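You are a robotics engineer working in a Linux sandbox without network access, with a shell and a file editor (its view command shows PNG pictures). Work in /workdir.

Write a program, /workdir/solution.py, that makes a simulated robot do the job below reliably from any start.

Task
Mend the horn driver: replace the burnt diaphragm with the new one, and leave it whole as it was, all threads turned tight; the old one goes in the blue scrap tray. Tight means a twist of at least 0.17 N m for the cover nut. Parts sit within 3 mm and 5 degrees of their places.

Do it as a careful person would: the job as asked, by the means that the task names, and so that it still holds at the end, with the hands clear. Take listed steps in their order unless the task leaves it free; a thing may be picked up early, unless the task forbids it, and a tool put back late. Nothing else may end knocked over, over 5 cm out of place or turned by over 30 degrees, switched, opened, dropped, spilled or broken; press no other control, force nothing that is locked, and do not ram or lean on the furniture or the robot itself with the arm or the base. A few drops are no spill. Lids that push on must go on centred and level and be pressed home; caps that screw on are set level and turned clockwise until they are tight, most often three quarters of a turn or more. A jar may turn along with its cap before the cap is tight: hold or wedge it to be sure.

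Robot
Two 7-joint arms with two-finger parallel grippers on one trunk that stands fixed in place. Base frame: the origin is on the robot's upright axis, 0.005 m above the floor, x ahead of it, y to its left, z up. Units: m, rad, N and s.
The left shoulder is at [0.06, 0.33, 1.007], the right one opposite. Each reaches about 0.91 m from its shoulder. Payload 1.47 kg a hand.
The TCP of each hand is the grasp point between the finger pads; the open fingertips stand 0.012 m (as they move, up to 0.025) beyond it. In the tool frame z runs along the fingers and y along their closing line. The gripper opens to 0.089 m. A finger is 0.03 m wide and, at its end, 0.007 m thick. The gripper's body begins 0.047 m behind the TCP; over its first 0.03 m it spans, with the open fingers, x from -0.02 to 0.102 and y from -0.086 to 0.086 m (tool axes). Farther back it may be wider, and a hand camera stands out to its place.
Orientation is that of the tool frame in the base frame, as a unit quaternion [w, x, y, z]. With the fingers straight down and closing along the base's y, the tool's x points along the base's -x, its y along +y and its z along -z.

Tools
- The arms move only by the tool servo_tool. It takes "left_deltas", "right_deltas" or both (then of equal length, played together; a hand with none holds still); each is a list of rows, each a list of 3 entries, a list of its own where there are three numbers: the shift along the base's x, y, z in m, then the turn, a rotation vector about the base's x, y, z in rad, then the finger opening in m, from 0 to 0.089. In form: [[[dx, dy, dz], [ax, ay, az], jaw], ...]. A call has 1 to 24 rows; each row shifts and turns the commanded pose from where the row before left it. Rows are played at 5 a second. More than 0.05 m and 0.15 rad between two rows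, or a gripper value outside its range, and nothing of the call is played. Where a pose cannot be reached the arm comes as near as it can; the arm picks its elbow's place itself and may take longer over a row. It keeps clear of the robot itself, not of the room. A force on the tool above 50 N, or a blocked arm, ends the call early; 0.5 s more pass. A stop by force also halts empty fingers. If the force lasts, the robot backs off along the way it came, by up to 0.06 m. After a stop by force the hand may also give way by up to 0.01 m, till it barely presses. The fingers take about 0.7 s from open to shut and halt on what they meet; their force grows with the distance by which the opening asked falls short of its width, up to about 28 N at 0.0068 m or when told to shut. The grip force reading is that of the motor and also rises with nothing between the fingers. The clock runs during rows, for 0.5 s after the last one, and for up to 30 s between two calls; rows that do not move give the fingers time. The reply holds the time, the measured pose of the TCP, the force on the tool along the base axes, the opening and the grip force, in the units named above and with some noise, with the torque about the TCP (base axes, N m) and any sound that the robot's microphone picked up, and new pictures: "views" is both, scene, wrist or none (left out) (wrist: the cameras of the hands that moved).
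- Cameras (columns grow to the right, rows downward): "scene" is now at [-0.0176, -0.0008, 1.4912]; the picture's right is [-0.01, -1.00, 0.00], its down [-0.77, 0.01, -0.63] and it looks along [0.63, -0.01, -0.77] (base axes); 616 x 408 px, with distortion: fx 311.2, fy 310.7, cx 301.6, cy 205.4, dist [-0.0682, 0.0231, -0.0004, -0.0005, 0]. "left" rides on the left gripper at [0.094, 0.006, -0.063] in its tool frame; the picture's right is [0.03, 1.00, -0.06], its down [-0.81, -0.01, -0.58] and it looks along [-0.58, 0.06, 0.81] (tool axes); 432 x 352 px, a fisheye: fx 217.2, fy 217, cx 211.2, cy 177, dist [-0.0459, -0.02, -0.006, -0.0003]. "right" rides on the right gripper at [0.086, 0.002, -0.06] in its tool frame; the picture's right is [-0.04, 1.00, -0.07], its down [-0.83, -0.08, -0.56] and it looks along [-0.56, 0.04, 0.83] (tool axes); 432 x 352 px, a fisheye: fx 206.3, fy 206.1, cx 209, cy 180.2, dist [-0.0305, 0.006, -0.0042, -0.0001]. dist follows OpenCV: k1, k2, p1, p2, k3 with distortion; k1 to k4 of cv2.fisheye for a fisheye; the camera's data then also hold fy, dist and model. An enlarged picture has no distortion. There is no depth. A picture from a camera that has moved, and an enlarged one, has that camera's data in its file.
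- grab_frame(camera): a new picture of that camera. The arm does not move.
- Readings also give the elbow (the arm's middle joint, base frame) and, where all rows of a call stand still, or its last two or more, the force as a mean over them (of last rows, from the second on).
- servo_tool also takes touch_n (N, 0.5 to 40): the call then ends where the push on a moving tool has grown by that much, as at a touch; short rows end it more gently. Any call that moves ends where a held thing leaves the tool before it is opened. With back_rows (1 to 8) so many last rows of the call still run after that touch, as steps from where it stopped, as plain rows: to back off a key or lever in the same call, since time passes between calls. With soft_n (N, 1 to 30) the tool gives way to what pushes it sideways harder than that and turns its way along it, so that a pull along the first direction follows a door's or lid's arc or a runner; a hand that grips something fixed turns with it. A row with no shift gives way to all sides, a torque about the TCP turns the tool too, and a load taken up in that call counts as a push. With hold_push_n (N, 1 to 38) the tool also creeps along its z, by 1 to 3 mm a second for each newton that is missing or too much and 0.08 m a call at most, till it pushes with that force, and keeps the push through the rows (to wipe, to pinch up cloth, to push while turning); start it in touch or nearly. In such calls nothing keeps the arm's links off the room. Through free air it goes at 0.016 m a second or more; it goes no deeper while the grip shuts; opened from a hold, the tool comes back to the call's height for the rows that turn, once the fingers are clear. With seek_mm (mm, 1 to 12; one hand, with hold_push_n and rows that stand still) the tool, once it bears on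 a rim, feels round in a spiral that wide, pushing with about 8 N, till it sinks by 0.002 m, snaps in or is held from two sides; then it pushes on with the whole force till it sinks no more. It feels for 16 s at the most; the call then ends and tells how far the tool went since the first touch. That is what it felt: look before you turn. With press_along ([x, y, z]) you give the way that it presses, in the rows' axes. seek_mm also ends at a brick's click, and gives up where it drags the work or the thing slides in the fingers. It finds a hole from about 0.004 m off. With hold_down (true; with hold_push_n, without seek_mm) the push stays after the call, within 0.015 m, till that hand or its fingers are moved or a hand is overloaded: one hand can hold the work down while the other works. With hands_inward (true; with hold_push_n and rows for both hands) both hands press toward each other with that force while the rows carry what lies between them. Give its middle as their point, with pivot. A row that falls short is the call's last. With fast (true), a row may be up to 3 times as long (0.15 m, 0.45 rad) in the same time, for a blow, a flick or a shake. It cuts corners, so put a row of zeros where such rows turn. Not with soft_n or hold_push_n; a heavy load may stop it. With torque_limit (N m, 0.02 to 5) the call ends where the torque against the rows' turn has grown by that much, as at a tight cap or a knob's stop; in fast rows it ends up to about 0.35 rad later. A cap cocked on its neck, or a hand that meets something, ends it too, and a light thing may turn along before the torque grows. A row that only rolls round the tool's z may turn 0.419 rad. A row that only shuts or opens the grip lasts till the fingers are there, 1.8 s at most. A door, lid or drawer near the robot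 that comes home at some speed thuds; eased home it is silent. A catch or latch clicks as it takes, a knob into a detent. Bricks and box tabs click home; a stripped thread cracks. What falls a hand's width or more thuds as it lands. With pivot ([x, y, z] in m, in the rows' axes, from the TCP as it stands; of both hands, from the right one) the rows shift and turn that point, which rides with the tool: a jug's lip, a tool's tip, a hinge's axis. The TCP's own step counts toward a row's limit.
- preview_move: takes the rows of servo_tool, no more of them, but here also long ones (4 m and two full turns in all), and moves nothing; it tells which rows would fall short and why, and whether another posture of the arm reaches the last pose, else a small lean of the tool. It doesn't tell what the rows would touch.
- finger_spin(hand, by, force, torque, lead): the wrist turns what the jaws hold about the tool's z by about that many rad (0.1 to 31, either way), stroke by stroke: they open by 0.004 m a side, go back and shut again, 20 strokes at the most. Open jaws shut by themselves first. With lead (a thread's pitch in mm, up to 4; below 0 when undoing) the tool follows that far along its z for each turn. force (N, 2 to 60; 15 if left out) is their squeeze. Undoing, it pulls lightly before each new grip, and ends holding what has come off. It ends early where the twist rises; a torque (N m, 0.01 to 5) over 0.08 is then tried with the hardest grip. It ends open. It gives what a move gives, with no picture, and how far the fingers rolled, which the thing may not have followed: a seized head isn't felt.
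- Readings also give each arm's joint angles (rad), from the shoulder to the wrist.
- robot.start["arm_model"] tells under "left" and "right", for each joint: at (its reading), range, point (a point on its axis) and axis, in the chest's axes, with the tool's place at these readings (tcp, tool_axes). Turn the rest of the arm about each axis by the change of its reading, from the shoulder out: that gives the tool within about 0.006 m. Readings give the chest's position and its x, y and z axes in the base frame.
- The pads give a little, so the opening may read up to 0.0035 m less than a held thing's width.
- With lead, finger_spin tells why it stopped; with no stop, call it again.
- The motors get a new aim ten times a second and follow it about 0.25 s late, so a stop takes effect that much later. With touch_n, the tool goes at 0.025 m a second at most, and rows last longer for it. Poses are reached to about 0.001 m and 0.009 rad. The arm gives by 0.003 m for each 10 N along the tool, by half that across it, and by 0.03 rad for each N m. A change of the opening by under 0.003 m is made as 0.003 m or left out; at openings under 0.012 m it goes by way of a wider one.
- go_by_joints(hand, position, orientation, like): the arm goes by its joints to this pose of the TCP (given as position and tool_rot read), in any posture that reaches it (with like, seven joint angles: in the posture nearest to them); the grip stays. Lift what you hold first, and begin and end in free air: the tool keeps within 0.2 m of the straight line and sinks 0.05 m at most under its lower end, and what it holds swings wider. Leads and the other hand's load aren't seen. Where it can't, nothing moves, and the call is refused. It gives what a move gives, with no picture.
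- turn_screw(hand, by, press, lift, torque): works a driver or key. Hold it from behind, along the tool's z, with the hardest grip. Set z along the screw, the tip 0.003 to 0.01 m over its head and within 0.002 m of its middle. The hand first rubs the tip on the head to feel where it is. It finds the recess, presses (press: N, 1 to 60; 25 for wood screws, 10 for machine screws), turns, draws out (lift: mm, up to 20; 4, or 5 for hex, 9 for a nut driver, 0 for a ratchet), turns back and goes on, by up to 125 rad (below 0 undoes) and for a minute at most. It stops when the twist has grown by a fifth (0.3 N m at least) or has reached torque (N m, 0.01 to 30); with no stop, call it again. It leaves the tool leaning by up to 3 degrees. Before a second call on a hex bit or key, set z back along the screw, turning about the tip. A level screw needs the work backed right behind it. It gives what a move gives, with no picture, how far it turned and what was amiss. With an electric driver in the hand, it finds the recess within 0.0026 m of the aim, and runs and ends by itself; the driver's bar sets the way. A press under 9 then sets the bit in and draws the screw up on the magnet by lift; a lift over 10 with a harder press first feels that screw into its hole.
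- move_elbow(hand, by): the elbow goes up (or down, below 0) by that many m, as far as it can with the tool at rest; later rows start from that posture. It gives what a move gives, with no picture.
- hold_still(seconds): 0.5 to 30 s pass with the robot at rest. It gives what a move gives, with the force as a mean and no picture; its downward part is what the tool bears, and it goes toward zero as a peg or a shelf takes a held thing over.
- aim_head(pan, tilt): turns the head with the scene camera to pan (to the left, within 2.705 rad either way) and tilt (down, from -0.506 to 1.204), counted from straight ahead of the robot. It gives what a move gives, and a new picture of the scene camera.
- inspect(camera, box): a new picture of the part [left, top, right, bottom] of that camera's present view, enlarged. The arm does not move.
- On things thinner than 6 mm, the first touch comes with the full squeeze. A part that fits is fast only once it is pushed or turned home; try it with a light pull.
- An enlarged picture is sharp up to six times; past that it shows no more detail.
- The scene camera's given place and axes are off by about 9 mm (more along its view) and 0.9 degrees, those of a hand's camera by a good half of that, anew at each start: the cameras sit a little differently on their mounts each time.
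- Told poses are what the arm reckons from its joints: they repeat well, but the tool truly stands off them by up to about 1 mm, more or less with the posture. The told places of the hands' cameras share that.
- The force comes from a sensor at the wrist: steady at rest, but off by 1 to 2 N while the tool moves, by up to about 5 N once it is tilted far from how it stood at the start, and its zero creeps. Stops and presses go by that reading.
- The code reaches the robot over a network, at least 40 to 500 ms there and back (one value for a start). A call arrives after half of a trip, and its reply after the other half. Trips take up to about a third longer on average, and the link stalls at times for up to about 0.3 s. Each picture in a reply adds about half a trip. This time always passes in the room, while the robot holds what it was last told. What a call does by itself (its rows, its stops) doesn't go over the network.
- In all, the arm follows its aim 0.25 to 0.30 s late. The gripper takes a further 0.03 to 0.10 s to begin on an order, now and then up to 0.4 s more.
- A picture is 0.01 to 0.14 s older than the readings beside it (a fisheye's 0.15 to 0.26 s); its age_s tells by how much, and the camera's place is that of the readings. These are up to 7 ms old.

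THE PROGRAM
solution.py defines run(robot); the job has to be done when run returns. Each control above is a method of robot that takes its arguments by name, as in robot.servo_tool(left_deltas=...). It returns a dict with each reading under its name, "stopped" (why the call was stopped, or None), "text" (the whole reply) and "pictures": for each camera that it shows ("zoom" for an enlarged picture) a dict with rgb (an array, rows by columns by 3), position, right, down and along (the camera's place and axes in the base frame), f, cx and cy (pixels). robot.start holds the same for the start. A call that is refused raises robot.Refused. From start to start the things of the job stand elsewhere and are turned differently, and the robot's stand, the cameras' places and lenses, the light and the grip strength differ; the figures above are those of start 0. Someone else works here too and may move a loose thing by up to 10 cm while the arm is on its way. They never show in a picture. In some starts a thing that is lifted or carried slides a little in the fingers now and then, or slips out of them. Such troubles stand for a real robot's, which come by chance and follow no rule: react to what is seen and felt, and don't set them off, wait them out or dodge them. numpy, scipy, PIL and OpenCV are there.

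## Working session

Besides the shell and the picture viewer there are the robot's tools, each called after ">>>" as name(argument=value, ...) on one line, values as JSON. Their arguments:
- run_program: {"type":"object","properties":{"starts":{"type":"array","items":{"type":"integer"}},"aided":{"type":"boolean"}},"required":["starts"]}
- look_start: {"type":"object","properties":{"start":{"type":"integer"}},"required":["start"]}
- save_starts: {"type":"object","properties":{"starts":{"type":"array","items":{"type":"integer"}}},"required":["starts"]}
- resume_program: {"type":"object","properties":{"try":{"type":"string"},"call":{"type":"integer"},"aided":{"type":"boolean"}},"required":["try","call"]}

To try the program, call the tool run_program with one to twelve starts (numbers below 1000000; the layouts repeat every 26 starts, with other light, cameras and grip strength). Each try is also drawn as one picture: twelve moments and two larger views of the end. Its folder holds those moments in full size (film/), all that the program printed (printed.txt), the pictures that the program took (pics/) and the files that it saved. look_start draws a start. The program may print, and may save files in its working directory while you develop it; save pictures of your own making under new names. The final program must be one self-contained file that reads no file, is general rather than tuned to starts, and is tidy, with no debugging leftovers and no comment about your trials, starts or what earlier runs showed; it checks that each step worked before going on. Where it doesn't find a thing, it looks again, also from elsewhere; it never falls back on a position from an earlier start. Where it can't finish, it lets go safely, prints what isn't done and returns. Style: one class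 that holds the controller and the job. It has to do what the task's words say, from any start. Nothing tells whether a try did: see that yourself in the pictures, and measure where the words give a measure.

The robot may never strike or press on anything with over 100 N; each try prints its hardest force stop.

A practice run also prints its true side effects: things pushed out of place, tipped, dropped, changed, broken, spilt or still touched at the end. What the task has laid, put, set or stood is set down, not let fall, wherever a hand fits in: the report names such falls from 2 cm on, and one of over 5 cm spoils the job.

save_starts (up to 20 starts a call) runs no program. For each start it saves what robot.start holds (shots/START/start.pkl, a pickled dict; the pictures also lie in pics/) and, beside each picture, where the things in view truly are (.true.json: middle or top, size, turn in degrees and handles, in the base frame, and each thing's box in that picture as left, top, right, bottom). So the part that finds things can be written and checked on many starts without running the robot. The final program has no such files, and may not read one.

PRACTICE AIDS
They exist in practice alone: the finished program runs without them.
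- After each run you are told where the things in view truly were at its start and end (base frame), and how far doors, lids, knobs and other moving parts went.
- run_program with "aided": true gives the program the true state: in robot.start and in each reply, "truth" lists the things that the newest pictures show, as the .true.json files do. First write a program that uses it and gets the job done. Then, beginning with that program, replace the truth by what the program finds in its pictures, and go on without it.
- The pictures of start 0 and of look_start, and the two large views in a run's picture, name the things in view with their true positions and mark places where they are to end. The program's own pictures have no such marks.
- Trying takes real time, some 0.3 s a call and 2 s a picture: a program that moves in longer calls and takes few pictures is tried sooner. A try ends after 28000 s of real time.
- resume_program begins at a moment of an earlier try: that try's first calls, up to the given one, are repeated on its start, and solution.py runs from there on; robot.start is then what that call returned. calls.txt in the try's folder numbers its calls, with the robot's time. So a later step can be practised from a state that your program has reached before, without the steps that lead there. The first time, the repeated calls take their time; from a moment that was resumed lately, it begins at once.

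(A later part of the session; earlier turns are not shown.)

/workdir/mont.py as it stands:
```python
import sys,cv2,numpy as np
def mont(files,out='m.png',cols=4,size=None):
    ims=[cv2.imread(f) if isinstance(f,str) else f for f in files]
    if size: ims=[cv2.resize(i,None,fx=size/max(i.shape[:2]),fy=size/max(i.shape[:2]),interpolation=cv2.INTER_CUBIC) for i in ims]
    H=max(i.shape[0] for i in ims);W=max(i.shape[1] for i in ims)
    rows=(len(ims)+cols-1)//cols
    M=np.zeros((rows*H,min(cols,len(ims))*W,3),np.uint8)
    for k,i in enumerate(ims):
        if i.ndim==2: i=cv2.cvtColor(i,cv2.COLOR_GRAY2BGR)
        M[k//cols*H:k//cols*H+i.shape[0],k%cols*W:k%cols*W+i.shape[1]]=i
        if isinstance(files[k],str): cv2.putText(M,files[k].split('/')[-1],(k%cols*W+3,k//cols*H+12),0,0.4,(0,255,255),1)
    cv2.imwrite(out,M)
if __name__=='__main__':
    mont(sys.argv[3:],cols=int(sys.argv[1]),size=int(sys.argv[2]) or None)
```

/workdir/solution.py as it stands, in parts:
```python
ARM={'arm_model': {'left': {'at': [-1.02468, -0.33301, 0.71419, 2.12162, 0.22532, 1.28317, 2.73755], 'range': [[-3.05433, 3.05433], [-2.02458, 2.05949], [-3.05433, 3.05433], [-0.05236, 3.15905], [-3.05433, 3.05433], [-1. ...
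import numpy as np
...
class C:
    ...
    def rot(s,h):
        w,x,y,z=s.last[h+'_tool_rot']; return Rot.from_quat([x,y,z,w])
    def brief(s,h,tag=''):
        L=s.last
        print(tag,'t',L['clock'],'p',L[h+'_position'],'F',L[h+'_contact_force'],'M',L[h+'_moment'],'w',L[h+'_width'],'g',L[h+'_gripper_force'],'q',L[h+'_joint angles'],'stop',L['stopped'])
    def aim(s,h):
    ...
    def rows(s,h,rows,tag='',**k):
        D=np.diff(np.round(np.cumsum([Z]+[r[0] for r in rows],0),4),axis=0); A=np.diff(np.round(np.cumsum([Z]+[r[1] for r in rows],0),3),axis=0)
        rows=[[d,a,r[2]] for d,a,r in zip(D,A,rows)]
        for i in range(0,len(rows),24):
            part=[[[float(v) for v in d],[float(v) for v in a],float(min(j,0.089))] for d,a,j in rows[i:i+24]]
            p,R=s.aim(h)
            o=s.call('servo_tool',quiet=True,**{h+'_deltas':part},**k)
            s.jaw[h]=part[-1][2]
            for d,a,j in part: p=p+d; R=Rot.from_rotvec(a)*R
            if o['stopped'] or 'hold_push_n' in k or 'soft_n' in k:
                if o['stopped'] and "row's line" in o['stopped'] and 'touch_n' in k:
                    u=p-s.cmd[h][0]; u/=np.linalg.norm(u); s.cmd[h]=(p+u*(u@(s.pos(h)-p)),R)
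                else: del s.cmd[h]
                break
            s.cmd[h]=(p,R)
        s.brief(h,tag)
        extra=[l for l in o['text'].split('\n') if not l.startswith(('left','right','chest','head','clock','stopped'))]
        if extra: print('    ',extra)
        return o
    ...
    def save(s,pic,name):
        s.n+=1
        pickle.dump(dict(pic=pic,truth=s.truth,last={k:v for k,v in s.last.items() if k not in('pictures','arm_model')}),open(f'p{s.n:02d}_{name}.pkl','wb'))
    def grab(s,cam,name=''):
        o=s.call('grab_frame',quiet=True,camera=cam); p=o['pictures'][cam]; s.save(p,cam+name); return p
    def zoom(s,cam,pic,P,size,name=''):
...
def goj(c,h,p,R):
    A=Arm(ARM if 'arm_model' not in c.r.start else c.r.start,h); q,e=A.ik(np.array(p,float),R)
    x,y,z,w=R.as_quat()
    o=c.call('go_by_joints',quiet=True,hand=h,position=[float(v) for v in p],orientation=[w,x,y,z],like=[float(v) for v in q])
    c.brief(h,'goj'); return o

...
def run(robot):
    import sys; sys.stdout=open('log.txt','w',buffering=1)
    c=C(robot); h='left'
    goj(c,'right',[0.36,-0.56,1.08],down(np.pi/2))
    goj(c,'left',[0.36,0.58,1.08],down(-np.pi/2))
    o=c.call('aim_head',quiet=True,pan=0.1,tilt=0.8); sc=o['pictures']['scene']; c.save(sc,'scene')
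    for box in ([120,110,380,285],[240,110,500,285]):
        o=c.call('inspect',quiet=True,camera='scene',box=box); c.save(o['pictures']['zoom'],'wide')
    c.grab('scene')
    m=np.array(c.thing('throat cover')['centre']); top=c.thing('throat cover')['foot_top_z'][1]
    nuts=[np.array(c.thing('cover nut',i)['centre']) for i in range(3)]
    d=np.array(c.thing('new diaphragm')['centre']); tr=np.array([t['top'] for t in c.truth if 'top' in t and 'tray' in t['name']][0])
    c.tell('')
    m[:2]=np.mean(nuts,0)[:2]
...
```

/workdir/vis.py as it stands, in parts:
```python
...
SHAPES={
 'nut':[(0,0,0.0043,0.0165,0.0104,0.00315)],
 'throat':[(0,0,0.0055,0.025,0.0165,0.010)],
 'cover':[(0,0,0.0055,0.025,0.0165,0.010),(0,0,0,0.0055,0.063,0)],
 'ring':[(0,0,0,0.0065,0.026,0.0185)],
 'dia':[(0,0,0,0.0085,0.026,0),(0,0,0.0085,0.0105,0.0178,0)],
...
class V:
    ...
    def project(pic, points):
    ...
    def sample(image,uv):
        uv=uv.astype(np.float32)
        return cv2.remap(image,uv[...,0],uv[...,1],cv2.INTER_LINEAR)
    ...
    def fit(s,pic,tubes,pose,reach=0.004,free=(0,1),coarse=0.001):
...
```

View /workdir/m.png

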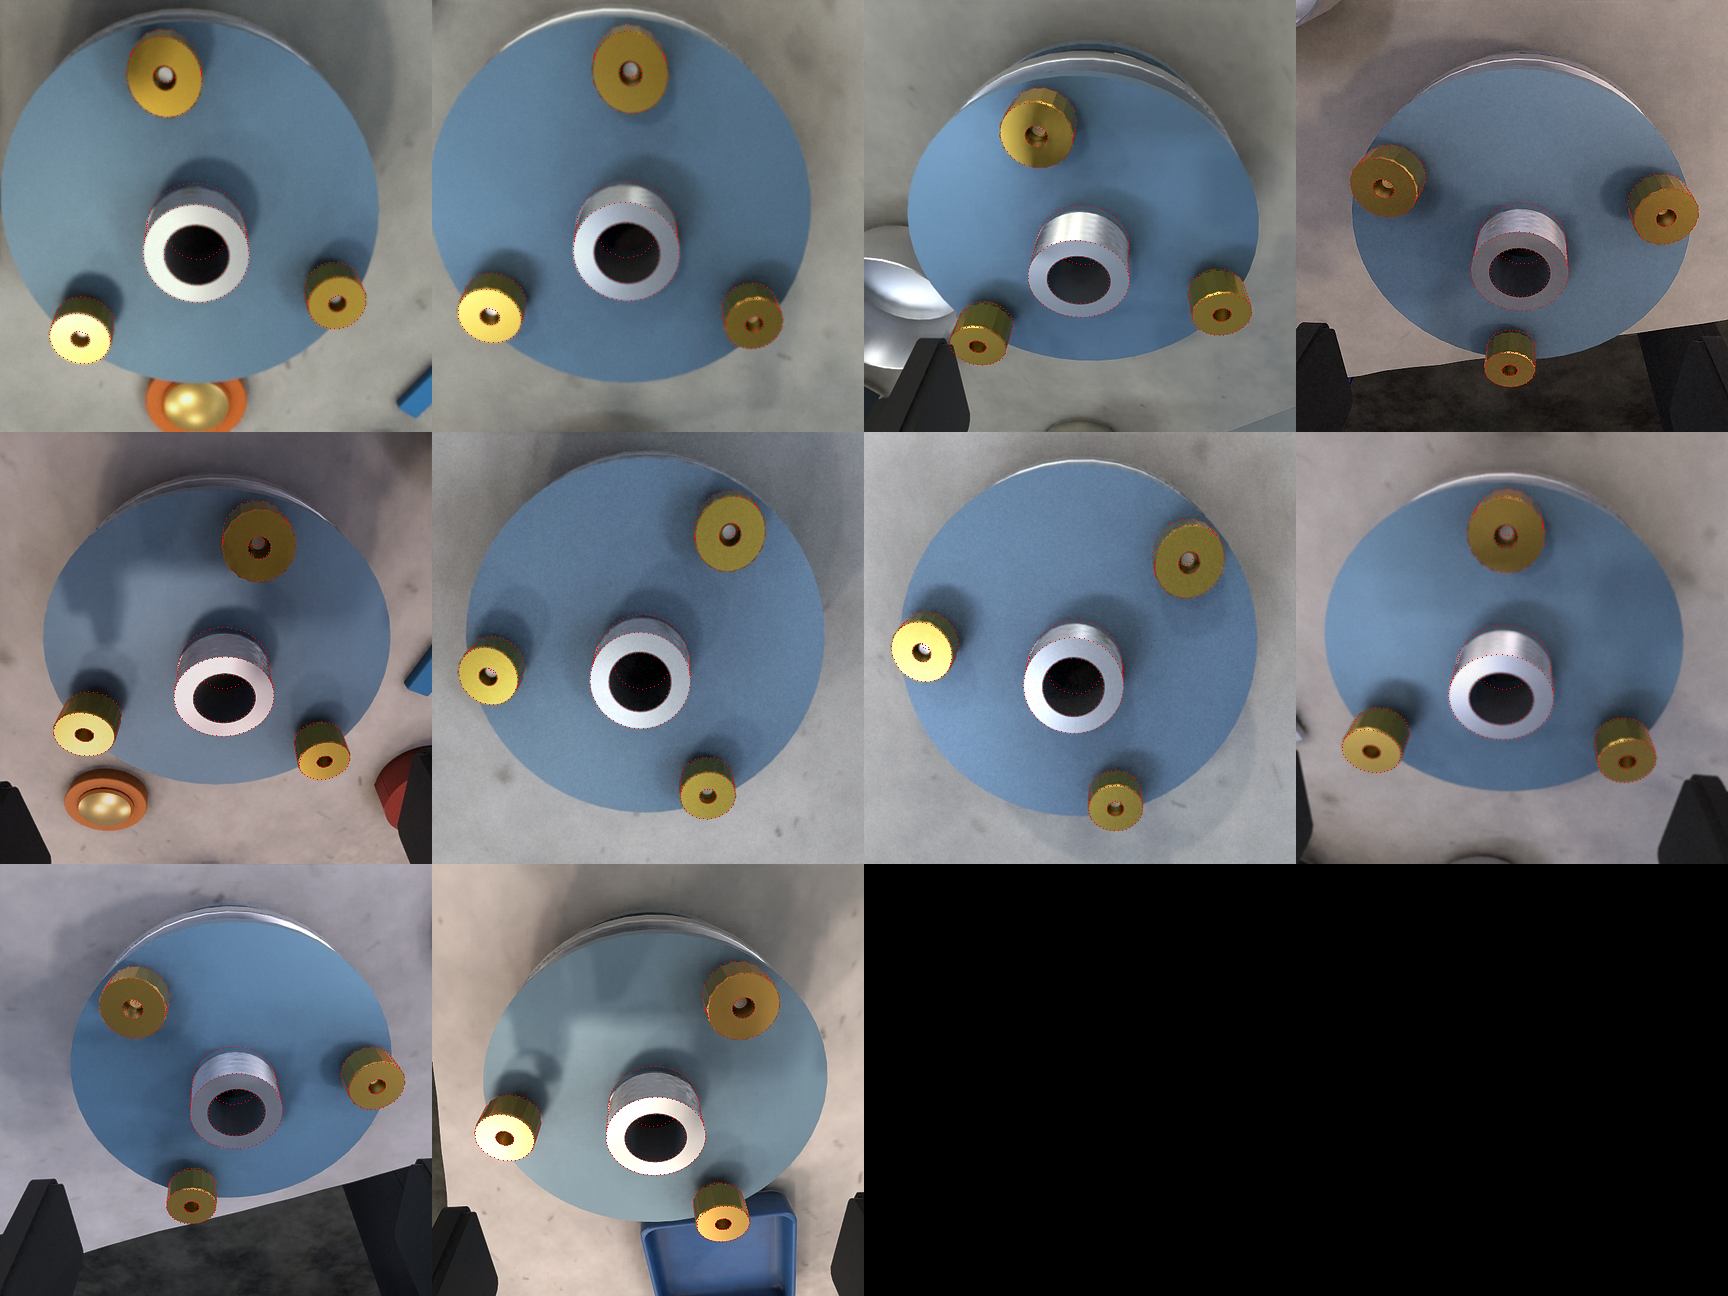

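```bash
cd /workdir && cat > sc.py <<'E'
import pickle,glob,sys,time
from vis import *
from mont import mont
np.set_printoptions(precision=2,suppress=True,linewidth=200)
def th(d,n): return [t for t in d['truth'] if t['name']==n and 'centre' in t]
v=V(); ims=[]
def merged(run):
    P=[pickle.load(open(run+'/p0%d_wide.pkl'%i,'rb'))['pic'] for i in(2,3)]
    f=P[0]['f']*0.68; out=np.zeros((279,616,3),np.uint8); pic={**P[0],'f':f,'cx':P[0]['cx']*.68,'cy':P[0]['cy']*.68}
    u,w=np.meshgrid(np.arange(616),np.arange(279))
    for p in P[::-1]:
        uv=np.dstack([(u-pic['cx'])/f*p['f']+p['cx'],(w-pic['cy'])/f*p['f']+p['cy']]); ok=(uv[...,0]>=0)&(uv[...,0]<614)
        out[ok]=v.sample(p['rgb'],uv)[ok]
    pic['rgb']=out; return pic
def tint(rgb):
    l=np.log(rgb.astype(np.float32)+8); return np.stack([l[...,0]-l[...,1],l[...,2]-l[...,1],l[...,1]],-1)
def white(rgb):
    t=tint(cv2.blur(rgb,(5,5))).reshape(-1,3); t=t[(abs(t[:,:2])<0.3).all(1)]; return np.median(t[t[:,2]>np.percentile(t[:,2],80)],0)
def col(pic,w,c,r,z):
    t=np.linspace(0,6.28,24); return np.median(v.sample(tint(pic['rgb'])-w,v.project(pic,np.c_[c[0]+r*np.cos(t),c[1]+r*np.sin(t),0*t+c[2]+z][None]))[0],0)
if __name__=='__main__':
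  for run in sorted(glob.glob('runs/010_*'))+['runs/011_start28','runs/011_start38']:
    d=pickle.load(open(run+'/p04_scene.pkl','rb')); pic=merged(run); w=white(pic['rgb'])
    s=run[9:]+' '
    for k,n,r,z in[('cover','throat cover',0.03,0.0055),('dia','new diaphragm',0.022,0.0085),('nut','cover nut',0.007,0.0165)]:
        t=th(d,n)[0]; p=np.array([*t['centre'][:2],t['foot_top_z'][0]])
        pose,sc=v.fit(pic,np.array(SHAPES[k]),[*(p+(0 if k=='cover' else off)),0,0,0],reach=0.06 if k=='cover' else 0.01,coarse=0.002)
        if k=='cover': off=pose[:3]-p
        s+=' %s %.2f %s'%((pose[:2]-p[:2]).round(3)*1000,sc,col(pic,w,pose,r,z))
    print(s)
    t=cv2.GaussianBlur(tint(pic['rgb']),(0,0),1.0)-w
    g=np.linalg.norm(np.dstack([cv2.Sobel(t,-1,1,0),cv2.Sobel(t,-1,0,1)]),axis=2)/8
    m=((np.hypot(t[...,0],t[...,1])<0.09)&(t[...,2]>-0.7)&(g<0.04)).astype(np.uint8)
    m=cv2.morphologyEx(m,cv2.MORPH_OPEN,np.ones((3,3)))
    n,L,st,_=cv2.connectedComponentsWithStats(m,connectivity=4); m=L==1+st[1:,4].argmax()
    im=pic['rgb'][...,::-1].copy(); im[m]=im[m]*[0.6,1,0.6]; ims.append(im)
  mont(ims,cols=3)
E
python3 sc.py
```

```text
start1  [-33.  -2.] 0.78 [-0.26  0.23 -0.43] [-33.   2.] 0.88 [ 0.56 -0.45 -0.52] [-37.  -4.] 0.63 [ 0.11 -0.59 -0.21]
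start10  [ 9. -8.] 0.76 [-0.26  0.24 -0.2 ] [  3. -11.] 0.89 [ 0.55 -0.48 -0.32] [ 9. -8.] 0.67 [ 0.12 -0.61 -0.01]
start11  [10. -3.] 0.70 [-0.24  0.21 -0.27] [ 19. -10.] 0.88 [ 0.46 -0.39 -0.34] [11. -3.] 0.62 [ 0.1  -0.48 -0.11]
start12  [-11.  16.] 0.75 [-0.26  0.16 -0.23] [-10.  18.] 0.87 [ 0.52 -0.31 -0.33] [-11.  17.] 0.66 [ 0.11 -0.45  0.2 ]
start2  [-3.  9.] 0.73 [-0.24  0.22 -0.54] [-3.  9.] 0.89 [ 0.49 -0.62 -0.55] [-5.  9.] 0.60 [ 0.06 -0.48 -0.35]
start3  [ -4. -15.] 0.82 [-0.25  0.19 -0.15] [  2. -17.] 0.91 [ 0.45 -0.61 -0.19] [ -5. -15.] 0.67 [ 0.07 -0.53  0.22]
start4  [ 4. -5.] 0.72 [-0.25  0.2  -0.33] [ 4. -4.] 0.87 [ 0.51 -0.34 -0.45] [ 5. -6.] 0.65 [ 0.1  -0.52 -0.01]
start5  [ 5. 15.] 0.77 [-0.3   0.17 -0.26] [ 5. 14.] 0.87 [ 0.49 -0.36 -0.35] [ 5. 14.] 0.55 [ 0.1  -0.5   0.04]
start6  [ 16. -12.] 0.75 [-0.29  0.2  -0.45] [ 19. -14.] 0.89 [ 0.51 -0.47 -0.46] [ 15. -13.] 0.53 [ 0.06 -0.52 -0.28]
start7  [ 4. -4.] 0.76 [-0.25  0.16 -0.43] [ 9. -3.] 0.89 [ 0.54 -0.44 -0.55] [ 4. -3.] 0.68 [ 0.1  -0.46 -0.13]
start8  [-20.  15.] 0.77 [-0.26  0.18 -0.48] [-21.  15.] 0.91 [ 0.52 -0.4  -0.41] [-20.  15.] 0.61 [ 0.09 -0.41 -0.15]
start9  [-24.   1.] 0.78 [-0.27  0.21 -0.33] [-26.   5.] 0.90 [ 0.49 -0.37 -0.28] [-25.   0.] 0.64 [ 0.11 -0.48 -0.27]
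start28  [ 6. -9.] 0.73 [-0.28  0.25 -0.47] [ 6. -8.] 0.89 [ 0.47 -0.51 -0.54] [ 6. -9.] 0.67 [ 0.06 -0.52 -0.21]
start38  [9. 4.] 0.75 [-0.21  0.2  -0.34] [5. 2.] 0.88 [ 0.47 -0.45 -0.41] [8. 2.] 0.67 [ 0.06 -0.57  0.07]
```

View /workdir/m.png

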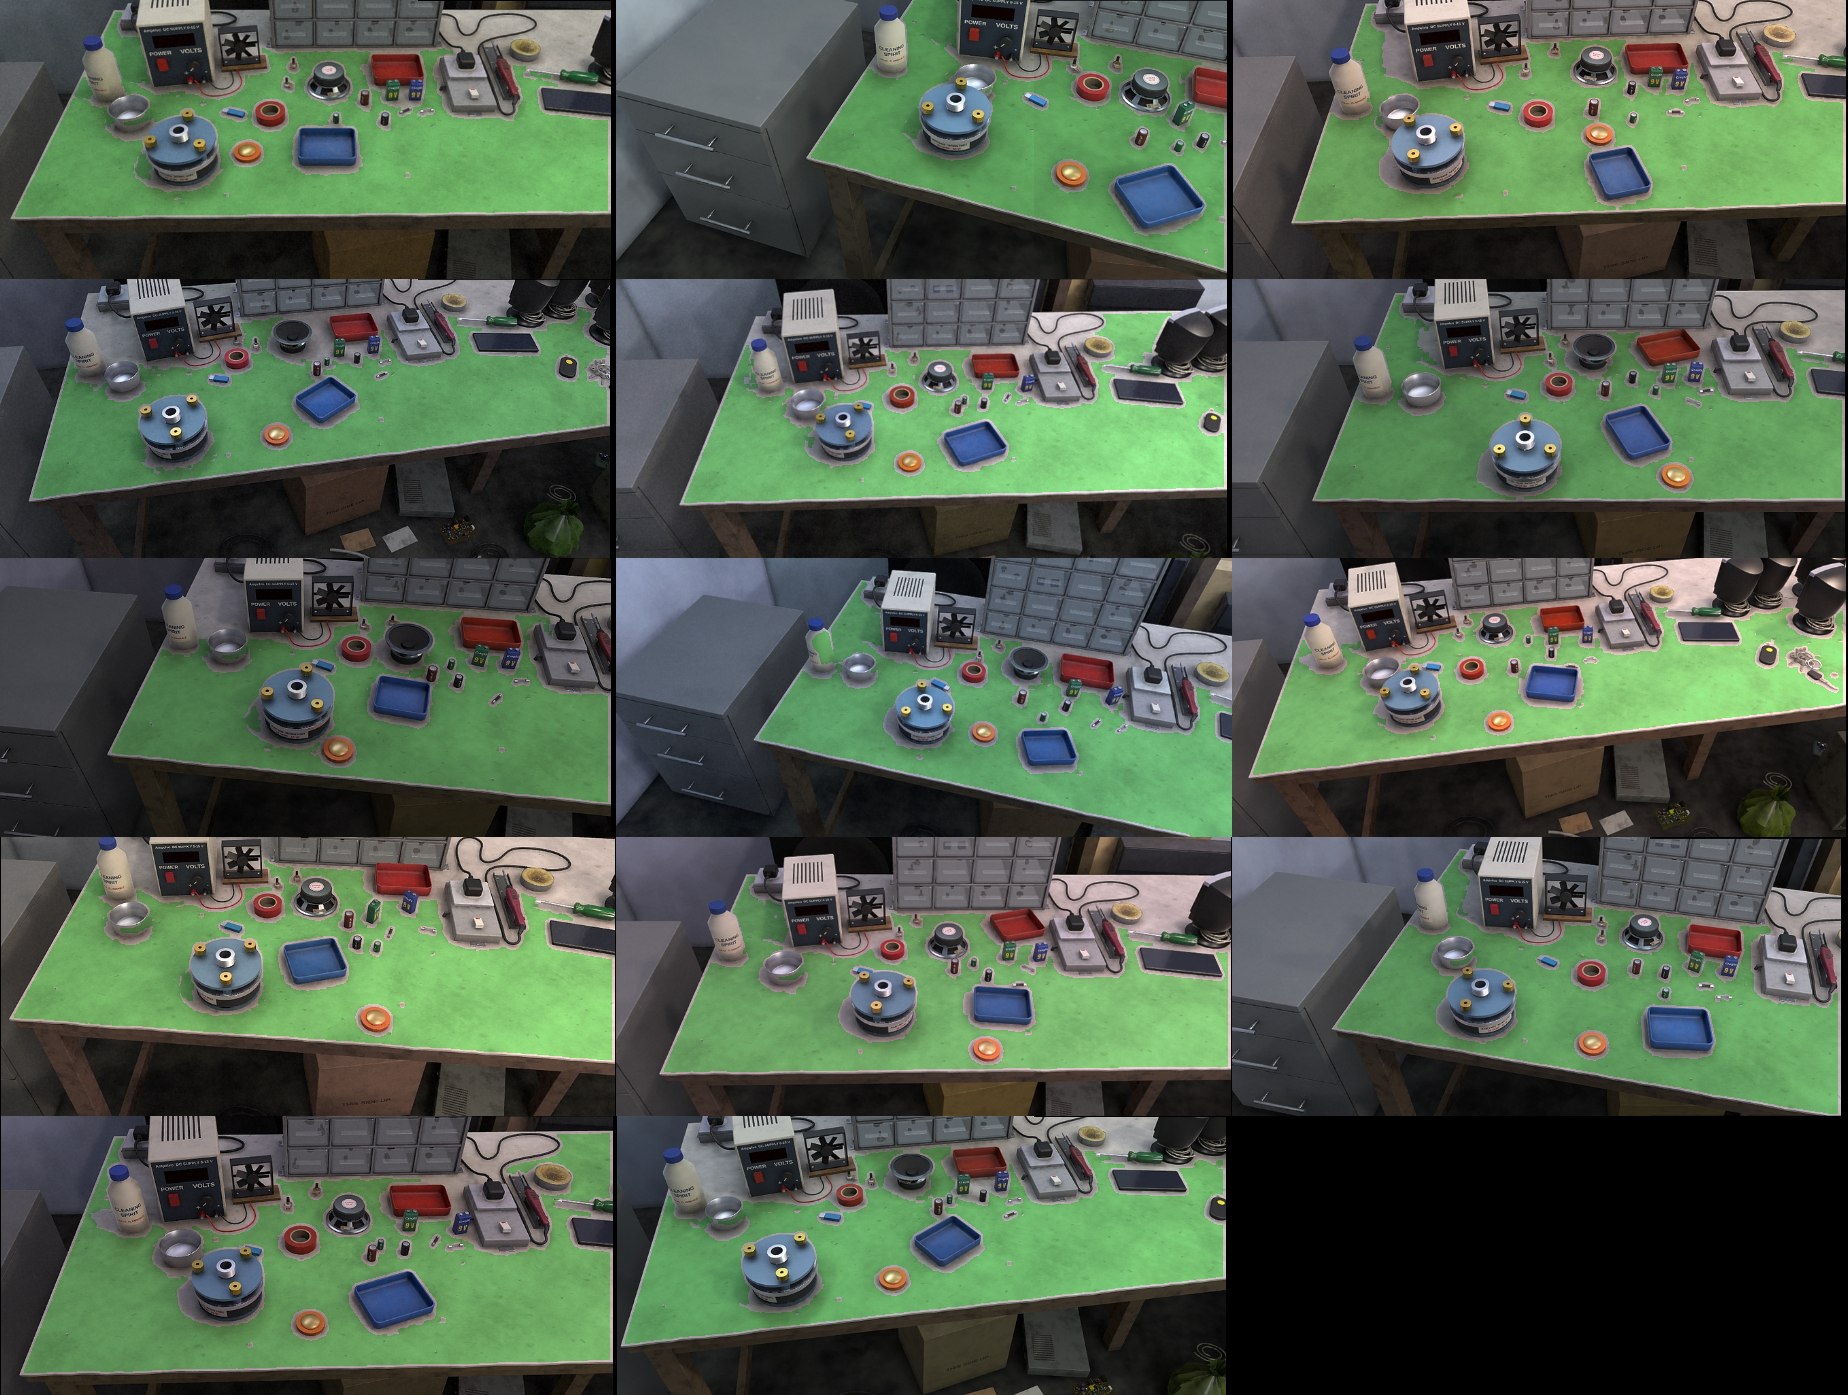

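```bash
cd /workdir && cat > t.py <<'E'
import pickle,glob,numpy as np
for run in sorted(glob.glob('runs/010_*')):
    d=pickle.load(open(run+'/p04_scene.pkl','rb')); T=[t for t in d['truth'] if 'centre' in t]
    nuts=np.array([t['centre'] for t in T if t['name']=='cover nut']); z0=[t for t in T if 'magnet' in t['name']][0]['foot_top_z'][0]
    o=[]
    for t in T:
        if 'foot_top_z' in t and t['foot_top_z'][1]-z0>0.095:
            a=np.radians(t['yaw']); R=np.array([[np.cos(a),np.sin(a)],[-np.sin(a),np.cos(a)]])
            q=np.abs((nuts[:,:2]-t['centre'][:2])@R.T)-np.array(t['size'][:2])/2
            o.append((round(float(np.linalg.norm(np.maximum(q,0),axis=1).min()),3),t['name'],round(t['foot_top_z'][1]-z0,3)))
    print(run,sorted(o)[:3],'far nut %.3f'%np.hypot(nuts[:,0]-.06,nuts[:,1]-.33).max())
print(sorted({t['name'] for t in d['truth']}))
E
python3 t.py; grep -h "stop [^N]" runs/0*/printed.txt runs/0*/log.txt | sed 's/.*stop //' | cut -c1-220 | sed 's/[0-9.]\+/#/g' | sort | uniq -c
```

```text
runs/010_start1 [] far nut 0.710
runs/010_start10 [] far nut 0.756
runs/010_start11 [] far nut 0.604
runs/010_start12 [] far nut 0.586
runs/010_start2 [] far nut 0.646
runs/010_start3 [] far nut 0.635
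runs/010_start4 [] far nut 0.687
runs/010_start5 [] far nut 0.706
runs/010_start6 [] far nut 0.650
runs/010_start7 [] far nut 0.675
runs/010_start8 [] far nut 0.702
runs/010_start9 [] far nut 0.657
['black motorbike key', 'blue scrap tray', 'cover nut', 'horn driver magnet', 'new diaphragm', 'throat cover']
     15 stopped in row # (left hand): the force on the tool changed by as much as was asked; the commanded pose now lies on the row's line, as far along as the tool got
      7 stopped in row # (left hand): the held thing left the tool; the commanded pose is now the measured one
      1 stopped in row # (left hand): the torque grew by the amount asked; the commanded pose is now the measured one
```

```bash
cd /workdir && cat > core.py <<'E'
"""Mends a horn driver: opens it, scraps the burnt diaphragm, fits the new one and closes it.

Every part is described by a few upright tubes. Their outlines are fitted to the edges in the
pictures, which gives a pose: [x, y, z of the foot, yaw, tilt about x, tilt about y].
A step that finds something amiss raises RuntimeError and is tried again from a safe state.
"""
from functools import partial
from types import SimpleNamespace

import cv2
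import numpy as np
from scipy import ndimage
from scipy.optimize import least_squares
from scipy.spatial.transform import Rotation

UP = np.array([0.0, 0.0, 1.0])

# Shapes at nominal size, as tubes: x, y, bottom, top, outer radius, inner radius.
STUDS = [(0.0517 * np.cos(a), 0.0517 * np.sin(a)) for a in np.radians([0, 120, 240])]
PLATE_TOP, RING_SEAT, POST_TOP, NUT_SEAT, STUD_TOP = 0.044, 0.053, 0.060, 0.0655, 0.077
MAGNET = ([(0, 0, 0.035, PLATE_TOP, 0.063, 0)]
          + [(x, y, PLATE_TOP, POST_TOP, 0.007, 0) for x, y in STUDS]
          + [(x, y, POST_TOP, STUD_TOP - 0.0008, 0.0029, 0) for x, y in STUDS])
COVER = ([(0, 0, 0, 0.0055, 0.063, 0), (0, 0, 0.0055, 0.025, 0.0165, 0), (0, 0, 0.025, 0.025, 0, 0.010)]
         + [(x, y, 0.0055, 0.0055, 0, 0.0036) for x, y in STUDS])
NUT = [(0, 0, 0.0043, 0.0165, 0.0104, 0), (0, 0, 0.0165, 0.0165, 0, 0.00315)]
RING = [(0, 0, 0, 0.0065, 0.026, 0.0185)]
DIAPHRAGM = [(0, 0, 0, 0.009, 0.026, 0), (0, 0, 0.009, 0.011, 0.0178, 0)]
TRAY_FLOOR, TRAY_RIM, TRAY_WALL = 0.004, 0.022, 0.004

# Colours, from the logarithms of red / green, blue / green and brightness against the bench.
COLOURS = {
    'brass': lambda red, blue, light: (blue < -0.17) & (red > -0.12) & (red < 0.33),
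    'orange': lambda red, blue, light: (red > 0.3) & (blue < -0.15),
    'blue': lambda red, blue, light: blue - red > 0.17,
    'deep blue': lambda red, blue, light: (blue - red > 0.5) & (blue > 0.28),
    'cream': lambda red, blue, light: (np.hypot(red, blue) < 0.22) & (light > -0.9),
    'dark': lambda red, blue, light: (light < -0.5) & (blue - red < 0.12) & (red < 0.35),
}

USUAL_BENCH = 0.76      # only aims the first looks; the height is then measured
TRAVEL = 0.14           # height of the TCP over the bench between places
REST = np.array([0.36, 0.57, 1.08])
REST_JOINTS = [-0.64, -0.32, 0.0, 2.04, 0.0, 1.42, 0.9]
ROLL = 2.5              # the hand's turn to either side of pointing its camera away from the shoulder
WRIST_BACK, WRIST_ASIDE, ARM_LENGTH = 0.247, 0.076, 0.636
FINGERTIP = ([0, 0.021, 0.033, 0.052, 0.07, 0.089], [0.0244, 0.0253, 0.0246, 0.0225, 0.0188, 0.0123])
LEAD = 0.001 / (2 * np.pi)
THREAD_LENGTH = 0.007
TIGHT, TIGHT_AIM = 0.20, 0.26


class HornMender:
    """The controller of both arms, its eyes, and the job."""

    def __init__(self, robot):
        self.robot = robot
        self.state = dict(robot.start)
        self.hands = [self.new_hand('left', 1), self.new_hand('right', -1)]
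        self.main = self.hands[0]
        self.head = SimpleNamespace(name='scene', lens=None, fix=np.zeros(6), white=None)
        self.bench, self.scale = USUAL_BENCH, 1.0
        self.map = self.tray = self.home = None
        self.driver = self.new_part('driver', MAGNET)
        self.cover = self.new_part('cover', COVER, 'blue', 0.028, 0.033, 0.0095, (0, 0, POST_TOP))
        self.ring = self.new_part('spacer ring', RING, 'cream', 0.022, 0.052, 0.0018, (0, 0, RING_SEAT))
        self.old = self.new_part('burnt diaphragm', DIAPHRAGM, 'dark', 0.022, 0.052, 0.0018, (0, 0, PLATE_TOP))
        self.new = self.new_part('new diaphragm', DIAPHRAGM, 'orange', 0.022, 0.052, 0.0018, (0, 0, PLATE_TOP))
        self.nuts = [self.new_part(f'nut {i + 1}', NUT, 'brass', 0.007, 0.021, 0.003, (x, y, NUT_SEAT))
                     for i, (x, y) in enumerate(STUDS)]
        self.parts = [*self.nuts, self.cover, self.ring, self.old, self.new]
        for part in self.parts:
            part.mounted = part is not self.new

    def new_hand(self, name, side):
        hand = SimpleNamespace(name=name, side=side, shoulder=np.array([0.06, 0.33 * side, 1.007]),
                               jaw=0.089, holding=None, resting=False, calibrated=False,
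                               lens=self.state['pictures'][name], fix=np.zeros(6), white=None)
        self.follow_readings(hand)
        hand.lens_pose = hand.position, hand.rotation
        return hand

    @staticmethod
    def new_part(name, tubes, colour=None, face=0.0, width=0.0, grip=0.0, seat=(0, 0, 0)):
        """face: a radius that shows the colour; grip: the fingertips' height over the foot."""
        return SimpleNamespace(name=name, tubes=np.array(tubes), colour=colour, face=face, width=width,
                               grip=grip, seat=np.array(seat), threaded=tubes is NUT,
                               pose=None, mounted=False, proud=0.0, lost=False, grip_yaw=0.0)

    # ------------------------------------------------------------------ geometry

    @staticmethod
    def wrap(angle, period=2 * np.pi):
        return (angle + period / 2) % period - period / 2

    @staticmethod
    def attitude(yaw, lean=0.0):
        """Fingers down with the camera toward yaw; a lean swings the fingers toward the camera's side."""
        return Rotation.from_euler('ZYX', [yaw, -lean, np.pi])

    @staticmethod
    def frame(pose):
        return Rotation.from_rotvec([pose[4], pose[5], 0]) * Rotation.from_rotvec(pose[3] * UP)

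    @staticmethod
    def along(yaw):
        return np.array([np.cos(yaw), np.sin(yaw), 0.0])

    @staticmethod
    def circle(radius, count):
        angles = np.linspace(0, 2 * np.pi, count, endpoint=False)
        return radius * np.c_[np.cos(angles), np.sin(angles), np.zeros(count)]

    @staticmethod
    def around(pose, reach, step, rises=(0,), turns=(0,)):
        """A grid of poses about the given one."""
        line = np.arange(-reach, reach + step / 2, step)
        return pose + np.stack(np.meshgrid(line, line, rises, turns, 0, 0), -1).reshape(-1, 6)

    @staticmethod
    def bearing(hand, point):
        return np.arctan2(point[1] - hand.shoulder[1], point[0] - hand.shoulder[0])

    def height(self, part):
        return part.tubes[:, 3].max() * self.scale

    def radius(self, part):
        return part.tubes[0, 4] * self.scale

    def seat_pose(self, part):
        return self.driver.pose + np.r_[self.frame(self.driver.pose).apply(part.seat * self.scale), 0, 0, 0]

    def set_driver(self, pose):
        self.driver.pose = pose
        for part in self.parts:
            if part.mounted:
                part.pose = self.seat_pose(part)
                part.pose[2] += part.proud

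    def assembly(self):
        """The tubes of the driver with all that is mounted on it."""
        return np.vstack([self.driver.tubes] + [part.tubes + np.r_[part.seat, part.seat[2], 0, 0]
                                                for part in self.parts if part.mounted])

    def standing(self, but=None):
        """The things whose places are known and that are in no hand."""
        skip = [but] + [hand.holding for hand in self.hands]
        return [thing for thing in [self.driver] + self.parts
                if thing.pose is not None and not thing.lost and all(thing is not other for other in skip)]

    def outside_tray(self, points):
        """How far points lie outside the tray's outline (below zero: inside)."""
        local = (points[..., :3] - self.tray.pose[:3]) @ self.frame(self.tray.pose).as_matrix()
        return (np.abs(local[..., :2]) - self.tray.size / 2).max(-1)

    # ------------------------------------------------------------------ moving

    def call(self, tool, **arguments):
        reply = getattr(self.robot, tool)(**arguments)
        self.state.update(reply)
        return reply

    def read(self, hand, name):
        return np.array(self.state[f'{hand.name}_{name}'], float)

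    def measured(self, hand):
        return self.read(hand, 'position'), Rotation.from_quat(np.roll(self.read(hand, 'tool_rot'), -1))

    def heading(self, hand):
        """The yaw and lean of the commanded pose."""
        x, bearing = hand.rotation.apply([1, 0, 0]), self.bearing(hand, hand.position)
        return bearing + self.wrap(np.arctan2(x[1], x[0]) - bearing), np.arcsin(x[2])

    def follow_readings(self, hand):
        hand.position, hand.rotation = self.measured(hand)
        hand.yaw, hand.lean = self.heading(hand)

    def play(self, hand, path, **options):
        """Runs through waypoints [x, y, z, yaw, lean, jaw]; returns why it stopped early, or None."""
        for first in range(0, len(path), 24):
            origin, rows = hand.position, []
            for *position, hand.yaw, hand.lean, hand.jaw in path[first:first + 24]:
                shift = np.round(position - hand.position, 4)
                turn = np.round((self.attitude(hand.yaw, hand.lean) * hand.rotation.inv()).as_rotvec(), 3)
                hand.position, hand.rotation = hand.position + shift, Rotation.from_rotvec(turn) * hand.rotation
                rows.append([shift.tolist(), turn.tolist(), float(hand.jaw)])
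            stopped = self.call('servo_tool', **{f'{hand.name}_deltas': rows}, **options)['stopped']
            way = hand.position - origin
            if stopped and "row's line" in stopped and way.any():
                hand.position = origin + way * (way @ (self.read(hand, 'position') - origin)) / (way @ way)
            elif stopped:
                self.follow_readings(hand)
            if stopped:
                return stopped
        return None

    def line(self, hand, position=None, yaw=None, lean=None, jaw=None, step=0.04, turn=0.13, pause=0):
        """Waypoints along a straight line; what is left out stays as it is."""
        start = np.r_[hand.position, self.heading(hand), hand.jaw if jaw is None else jaw]
        goal = np.r_[hand.position if position is None else position, hand.yaw if yaw is None else yaw,
                     hand.lean if lean is None else lean, start[5]]
        way = goal - start
        count = int(np.ceil(max(np.linalg.norm(way[:3]) / step, np.linalg.norm(way[3:5]) / turn, 1)))
        return [start + way * k / count for k in range(1, count + 1)] + [goal] * pause

    def move(self, hand, position=None, guard=None, **how):
        """A move through free air; with a guard it stops at a push of that many newtons."""
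        stopped = self.play(hand, self.line(hand, position, **how), **({'touch_n': guard} if guard else {}))
        self.check_hold(hand)
        if stopped:
            raise RuntimeError(stopped)

    def settle(self, hand, position):
        """A short move that is corrected till the readings agree with it."""
        for _ in range(4):
            self.move(hand, position, pause=2)
            error = self.read(hand, 'position') - position
            if np.linalg.norm(error[:2]) < 0.00035 and abs(error[2]) < 0.0006:
                return
            hand.position = hand.position + np.clip(0.7 * error, -0.003, 0.003)

    def touch_down(self, hand, level, force=3.0):
        """Feels down to a little under a TCP level; returns how far over it the hand met something."""
        goal = np.r_[hand.position[:2], level - 0.005]
        step = max(0.001, (hand.position[2] - goal[2]) / 21)
        stopped = self.play(hand, self.line(hand, goal, step=step, pause=2), touch_n=force)
        self.check_hold(hand)
        if not stopped:
            raise RuntimeError('nothing was felt under the hand')
        return self.read(hand, 'position')[2] - level

    def overreach(self, hand, points, yaw=0.0, lean=0.0):
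        """By how much the arm is too short for these places of the TCP."""
        axis = self.attitude(yaw, lean).apply(UP)
        wrist = points - WRIST_BACK * axis - hand.shoulder
        across = np.linalg.norm(np.cross(wrist, axis), axis=-1) - WRIST_ASIDE
        return np.hypot(across, wrist @ axis) - ARM_LENGTH

    def within_reach(self, hand, point, yaw, lean):
        """The nearest reachable place on the way from a point toward the shoulder."""
        places = point - np.arange(0, 0.4, 0.002)[:, None] * self.along(self.bearing(hand, point))
        return places[np.argmax(self.overreach(hand, places, yaw, lean) < 0.003)]

    def rise(self, hand):
        if hand.position[2] < self.bench + TRAVEL - 0.005:
            self.move(hand, self.within_reach(hand, np.r_[hand.position[:2], self.bench + TRAVEL], hand.yaw, hand.lean))

    def travel(self, hand, point, yaw, lean=0.0, jaw=None, height=TRAVEL):
        """Goes over everything on the bench to above a point, with the other hand out of the way."""
        for other in self.hands:
            if other is not hand:
                self.rest(other)
        hand.resting = False
        self.rise(hand)
        goal = self.within_reach(hand, np.r_[point[:2], self.bench + height], yaw, lean)
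        self.move(hand, goal, yaw=yaw, lean=lean, jaw=jaw, pause=2)

    def rest(self, hand):
        if not hand.resting:
            self.rise(hand)
            self.move(hand, REST * [1, hand.side, 1], yaw=hand.side * np.pi / 2, lean=0.0)
            hand.resting = True

    def unfold(self, hand):
        """Takes an arm to its rest, in a posture that leaves the wrist room to roll both ways."""
        self.call('go_by_joints', hand=hand.name, position=(REST * [1, hand.side, 1]).tolist(), like=REST_JOINTS,
                  orientation=np.roll(self.attitude(hand.side * np.pi / 2).as_quat(), 1).tolist())
        self.follow_readings(hand)
        hand.resting = True

    # ------------------------------------------------------------------ pictures

    @staticmethod
    def axes(picture):
        return np.array([picture['right'], picture['down'], picture['along']])

    def corrected(self, picture, fix):
        """The picture with its camera shifted and turned by a fix, given in the camera's axes."""
        right, down, along = Rotation.from_rotvec(fix[3:]).as_matrix() @ self.axes(picture)
        return {**picture, 'position': picture['position'] + fix[:3] @ self.axes(picture),
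                'right': right, 'down': down, 'along': along}

    def project(self, picture, points):
        local = (points - picture['position']) @ self.axes(picture).T
        off, k = np.hypot(local[..., 0], local[..., 1]) + 1e-12, picture.get('dist')
        if k is not None and picture.get('model') == 'fisheye':
            angle = np.arctan2(off, local[..., 2])
            bent = angle * np.polyval([*k[::-1], 1], angle ** 2)
        else:
            slope = off / np.maximum(local[..., 2], 1e-3)
            bent = slope if k is None else slope * np.polyval([k[1], k[0], 1], slope ** 2)
        focal = [picture['f'], picture.get('fy', picture['f'])]
        return local[..., :2] * (bent / off)[..., None] * focal + [picture['cx'], picture['cy']]

    @staticmethod
    def sample(image, pixels):
        """The channels of an image at (column, row) places, channel first; zero outside it."""
        places = [pixels[..., 1], pixels[..., 0]]
        return np.array([ndimage.map_coordinates(channel, places, order=1, output=np.float32)
                         for channel in np.atleast_3d(image).transpose(2, 0, 1)])

    @staticmethod
    def tints(rgb):
        red, green, blue = cv2.split(np.log(cv2.GaussianBlur(rgb.astype(np.float32), (0, 0), 1.0) + 8))
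        return np.dstack([red - green, blue - green, green])

    def develop(self, camera, picture):
        return {**self.corrected(picture, camera.fix), 'raw': picture,
                'tints': self.tints(picture['rgb']) - camera.white}

    def snap(self, camera):
        """A whole picture; a camera's first one, of the bench, sets its white."""
        picture = self.call('grab_frame', camera=camera.name)['pictures'][camera.name]
        if camera.white is None:
            tints = self.tints(picture['rgb']).reshape(-1, 3)
            tints = tints[(np.abs(tints[:, :2]) < 0.3).all(1)]
            camera.white = np.median(tints[tints[:, 2] > np.percentile(tints[:, 2], 88)], 0)
        return self.develop(camera, picture)

    def enlarge(self, camera, box):
        reply = self.call('inspect', camera=camera.name, box=[int(edge) for edge in box])
        return self.develop(camera, reply['pictures']['zoom'])

    def zoom(self, camera, point, radius):
        """An enlarged picture of what lies within a radius of a point."""
        lens = camera.lens
        if camera is not self.head:
            position, rotation = self.measured(camera)
            turn = rotation * camera.lens_pose[1].inv()
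            lens = {**lens, 'position': position + turn.apply(lens['position'] - camera.lens_pose[0]),
                    **{axis: turn.apply(lens[axis]) for axis in ('right', 'down', 'along')}}
        lens = self.corrected(lens, camera.fix)
        rims = np.vstack([point + self.circle(radius, 24) + rise * UP for rise in (-0.004, 0.018)])
        local = (rims - lens['position']) @ self.axes(lens).T
        slopes = np.clip(local[:, :2] / np.maximum(local[:, 2:], 0.01), -0.85, 0.85)
        corners = np.array([[x, y, 1] for y in (slopes[:, 1].min(), slopes[:, 1].max())
                            for x in (slopes[:, 0].min(), slopes[:, 0].max())])
        u, v = self.project(lens, lens['position'] + corners @ self.axes(lens)).T
        size = np.array(lens['rgb'].shape[1::-1])
        low = np.clip([max(u[0], u[2]), max(v[0], v[1])], 0, size - 24)
        high = np.clip([min(u[1], u[3]), min(v[2], v[3])], low + 24, size)
        return self.enlarge(camera, [*low, *high])

    # ------------------------------------------------------------------ fitting shapes

    def outline(self, tubes, pose, picture):
        """Points and tangents, in the shape's own axes, of the edges that the camera can see."""
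        tubes = tubes * self.scale
        eye = self.frame(pose).inv().apply(picture['position'] - pose[:3])
        points, tangents = [], []
        for x, y, bottom, top, outer, inner in tubes:
            for radius in filter(None, (outer, inner)):
                rim = self.circle(radius, int(np.clip(4000 * radius, 20, 72)))
                for z in {bottom, top}:
                    points.append(rim + [x, y, z])
                    tangents.append(np.cross(UP, rim) / radius)
            away, heights = np.hypot(eye[0] - x, eye[1] - y), np.arange(bottom + 0.001, top - 0.001, 0.0015)
            if away > 2 * outer:
                for angle in np.arctan2(eye[1] - y, eye[0] - x) + np.arccos(outer / away) * np.array([-1, 1]):
                    points.append([x, y, 0] + outer * self.along(angle) + heights[:, None] * UP)
                    tangents.append(np.tile(UP, (len(heights), 1)))
        points, tangents = np.vstack(points), np.vstack(tangents)
        rays, seen = eye - points, np.ones(len(points), bool)
        for x, y, bottom, top, outer, inner in tubes:
            share = (np.linspace(bottom, top, 10)[:, None] - points[:, 2]) / rays[:, 2]
            off = np.hypot(points[:, 0] + share * rays[:, 0] - x, points[:, 1] + share * rays[:, 1] - y)
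            seen &= ~((share > 1e-6) & (off < outer - 1e-5) & (off > inner + 1e-5)).any(0)
        return points[seen], tangents[seen]

    def trace(self, picture, points, tangents):
        """Where edge points fall in a picture, and the edge's normals there."""
        pixels = self.project(picture, points)
        ahead = self.project(picture, points + 1e-4 * tangents) - pixels
        return pixels, ahead[..., ::-1] * [1, -1] / (np.linalg.norm(ahead, axis=-1, keepdims=True) + 1e-12)

    @staticmethod
    def gradients(picture, blur):
        image = cv2.GaussianBlur(np.sqrt(picture['rgb'].astype(np.float32) + 8), (0, 0), blur)
        return cv2.Sobel(image, -1, 1, 0) * blur / 8, cv2.Sobel(image, -1, 0, 1) * blur / 8

    def match(self, picture, tubes, poses, slack):
        """For each pose, how well (up to 1) the picture has edges along the outline, give or take a slack."""
        distance = np.linalg.norm(poses[:, :3].mean(0) - picture['position'])
        gx, gy = self.gradients(picture, max(0.8, slack * picture['f'] / distance))
        field = np.dstack([(gx * gx - gy * gy).sum(2), (2 * gx * gy).sum(2)])
        field /= (gx * gx + gy * gy).sum(2, keepdims=True) + 0.008
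        scores = np.zeros(len(poses))
        for yaw in np.unique(poses[:, 3]):
            group = np.flatnonzero(poses[:, 3] == yaw)
            for batch in np.array_split(group, len(group) // 1500 + 1):
                middle = poses[batch].mean(0)
                points, tangents = map(self.frame(middle).apply, self.outline(tubes, middle, picture))
                pixels, normals = self.trace(picture, points + poses[batch, None, :3], tangents)
                (straight, skew), nx, ny = self.sample(field, pixels), normals[..., 0], normals[..., 1]
                scores[batch] = (straight * (nx * nx - ny * ny) + 2 * skew * nx * ny).mean(1)
        return scores

    def nearest_edges(self, picture, tubes, pose, span):
        """Finds the edges beside an outline; returns a function that tells how far a pose misses them."""
        points, tangents = self.outline(tubes, pose, picture)
        pixels, normals = self.trace(picture, self.frame(pose).apply(points) + pose[:3], self.frame(pose).apply(tangents))
        width = max(2.5, span * picture['f'] / np.linalg.norm(pose[:3] - picture['position']))
        steps = np.linspace(-width, width, 41)
        places = pixels[:, None] + steps[:, None] * normals[:, None]
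        gx, gy = (self.sample(gradient, places) for gradient in self.gradients(picture, 1.0))
        strength = np.linalg.norm(gx * normals[:, :1] + gy * normals[:, 1:], axis=0)
        peaks = strength[:, 1:-1] * (strength[:, 1:-1] >= np.maximum(strength[:, :-2], strength[:, 2:]))
        peaks = peaks * np.exp(-(steps[1:-1] / width) ** 2)
        offsets, weights = steps[1 + peaks.argmax(1)], peaks.max(1) / (peaks.max(1) + 0.1)

        def misses(other):
            moved = self.project(picture, self.frame(other).apply(points) + other[:3]) - pixels
            return weights * ((moved * normals).sum(1) - offsets) / width
        return misses

    def fit(self, pictures, tubes, poses, free=(0, 1), slack=0.0007):
        """Takes the best of some poses and refines its free entries; returns the pose and its match."""
        pose = poses[np.argmax(sum(self.match(picture, tubes, poses, slack) for picture in pictures))]
        basis = np.eye(6)[list(free)] * [1, 1, 1, 30, 30, 30] * 0.001
        for span in (0.002, 0.0012, 0.0008, 0.0006):
            edges = [self.nearest_edges(picture, tubes, pose, span) for picture in pictures]
            change = least_squares(lambda x: np.concatenate([misses(pose + x @ basis) for misses in edges] + [0.01 * x]),
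                                   np.zeros(len(basis)), loss='cauchy', f_scale=0.2).x
            pose = pose + change @ basis
        return pose, min(self.match(picture, tubes, pose[None], 0.0003)[0] for picture in pictures)

    def coloured(self, picture, part, poses):
        """Which of the poses have the part's colour on their upper face."""
        face = (self.circle(part.face, 16) + part.tubes[0, 3] * UP) * self.scale
        tints = self.sample(picture['tints'], self.project(picture, poses[:, None, :3] + face))
        return (COLOURS[part.colour](*tints) & tints.any(0)).mean(1) > 0.45

    def spot(self, pictures, part, poses, free=(0, 1), slack=0.0007):
        """The pose of a part that is seen at about one of the given poses, or None."""
        poses = poses[self.coloured(pictures[-1], part, poses)]
        if not len(poses):
            return None
        pose, score = self.fit(pictures, part.tubes, poses, free + (3,) * (part is self.cover), slack)
        return pose if score > 0.35 else None

    def spot_tray(self, picture, centre, reach):
        """The tray's pose and size from the largest deep blue patch, or None."""
        cell = 0.002
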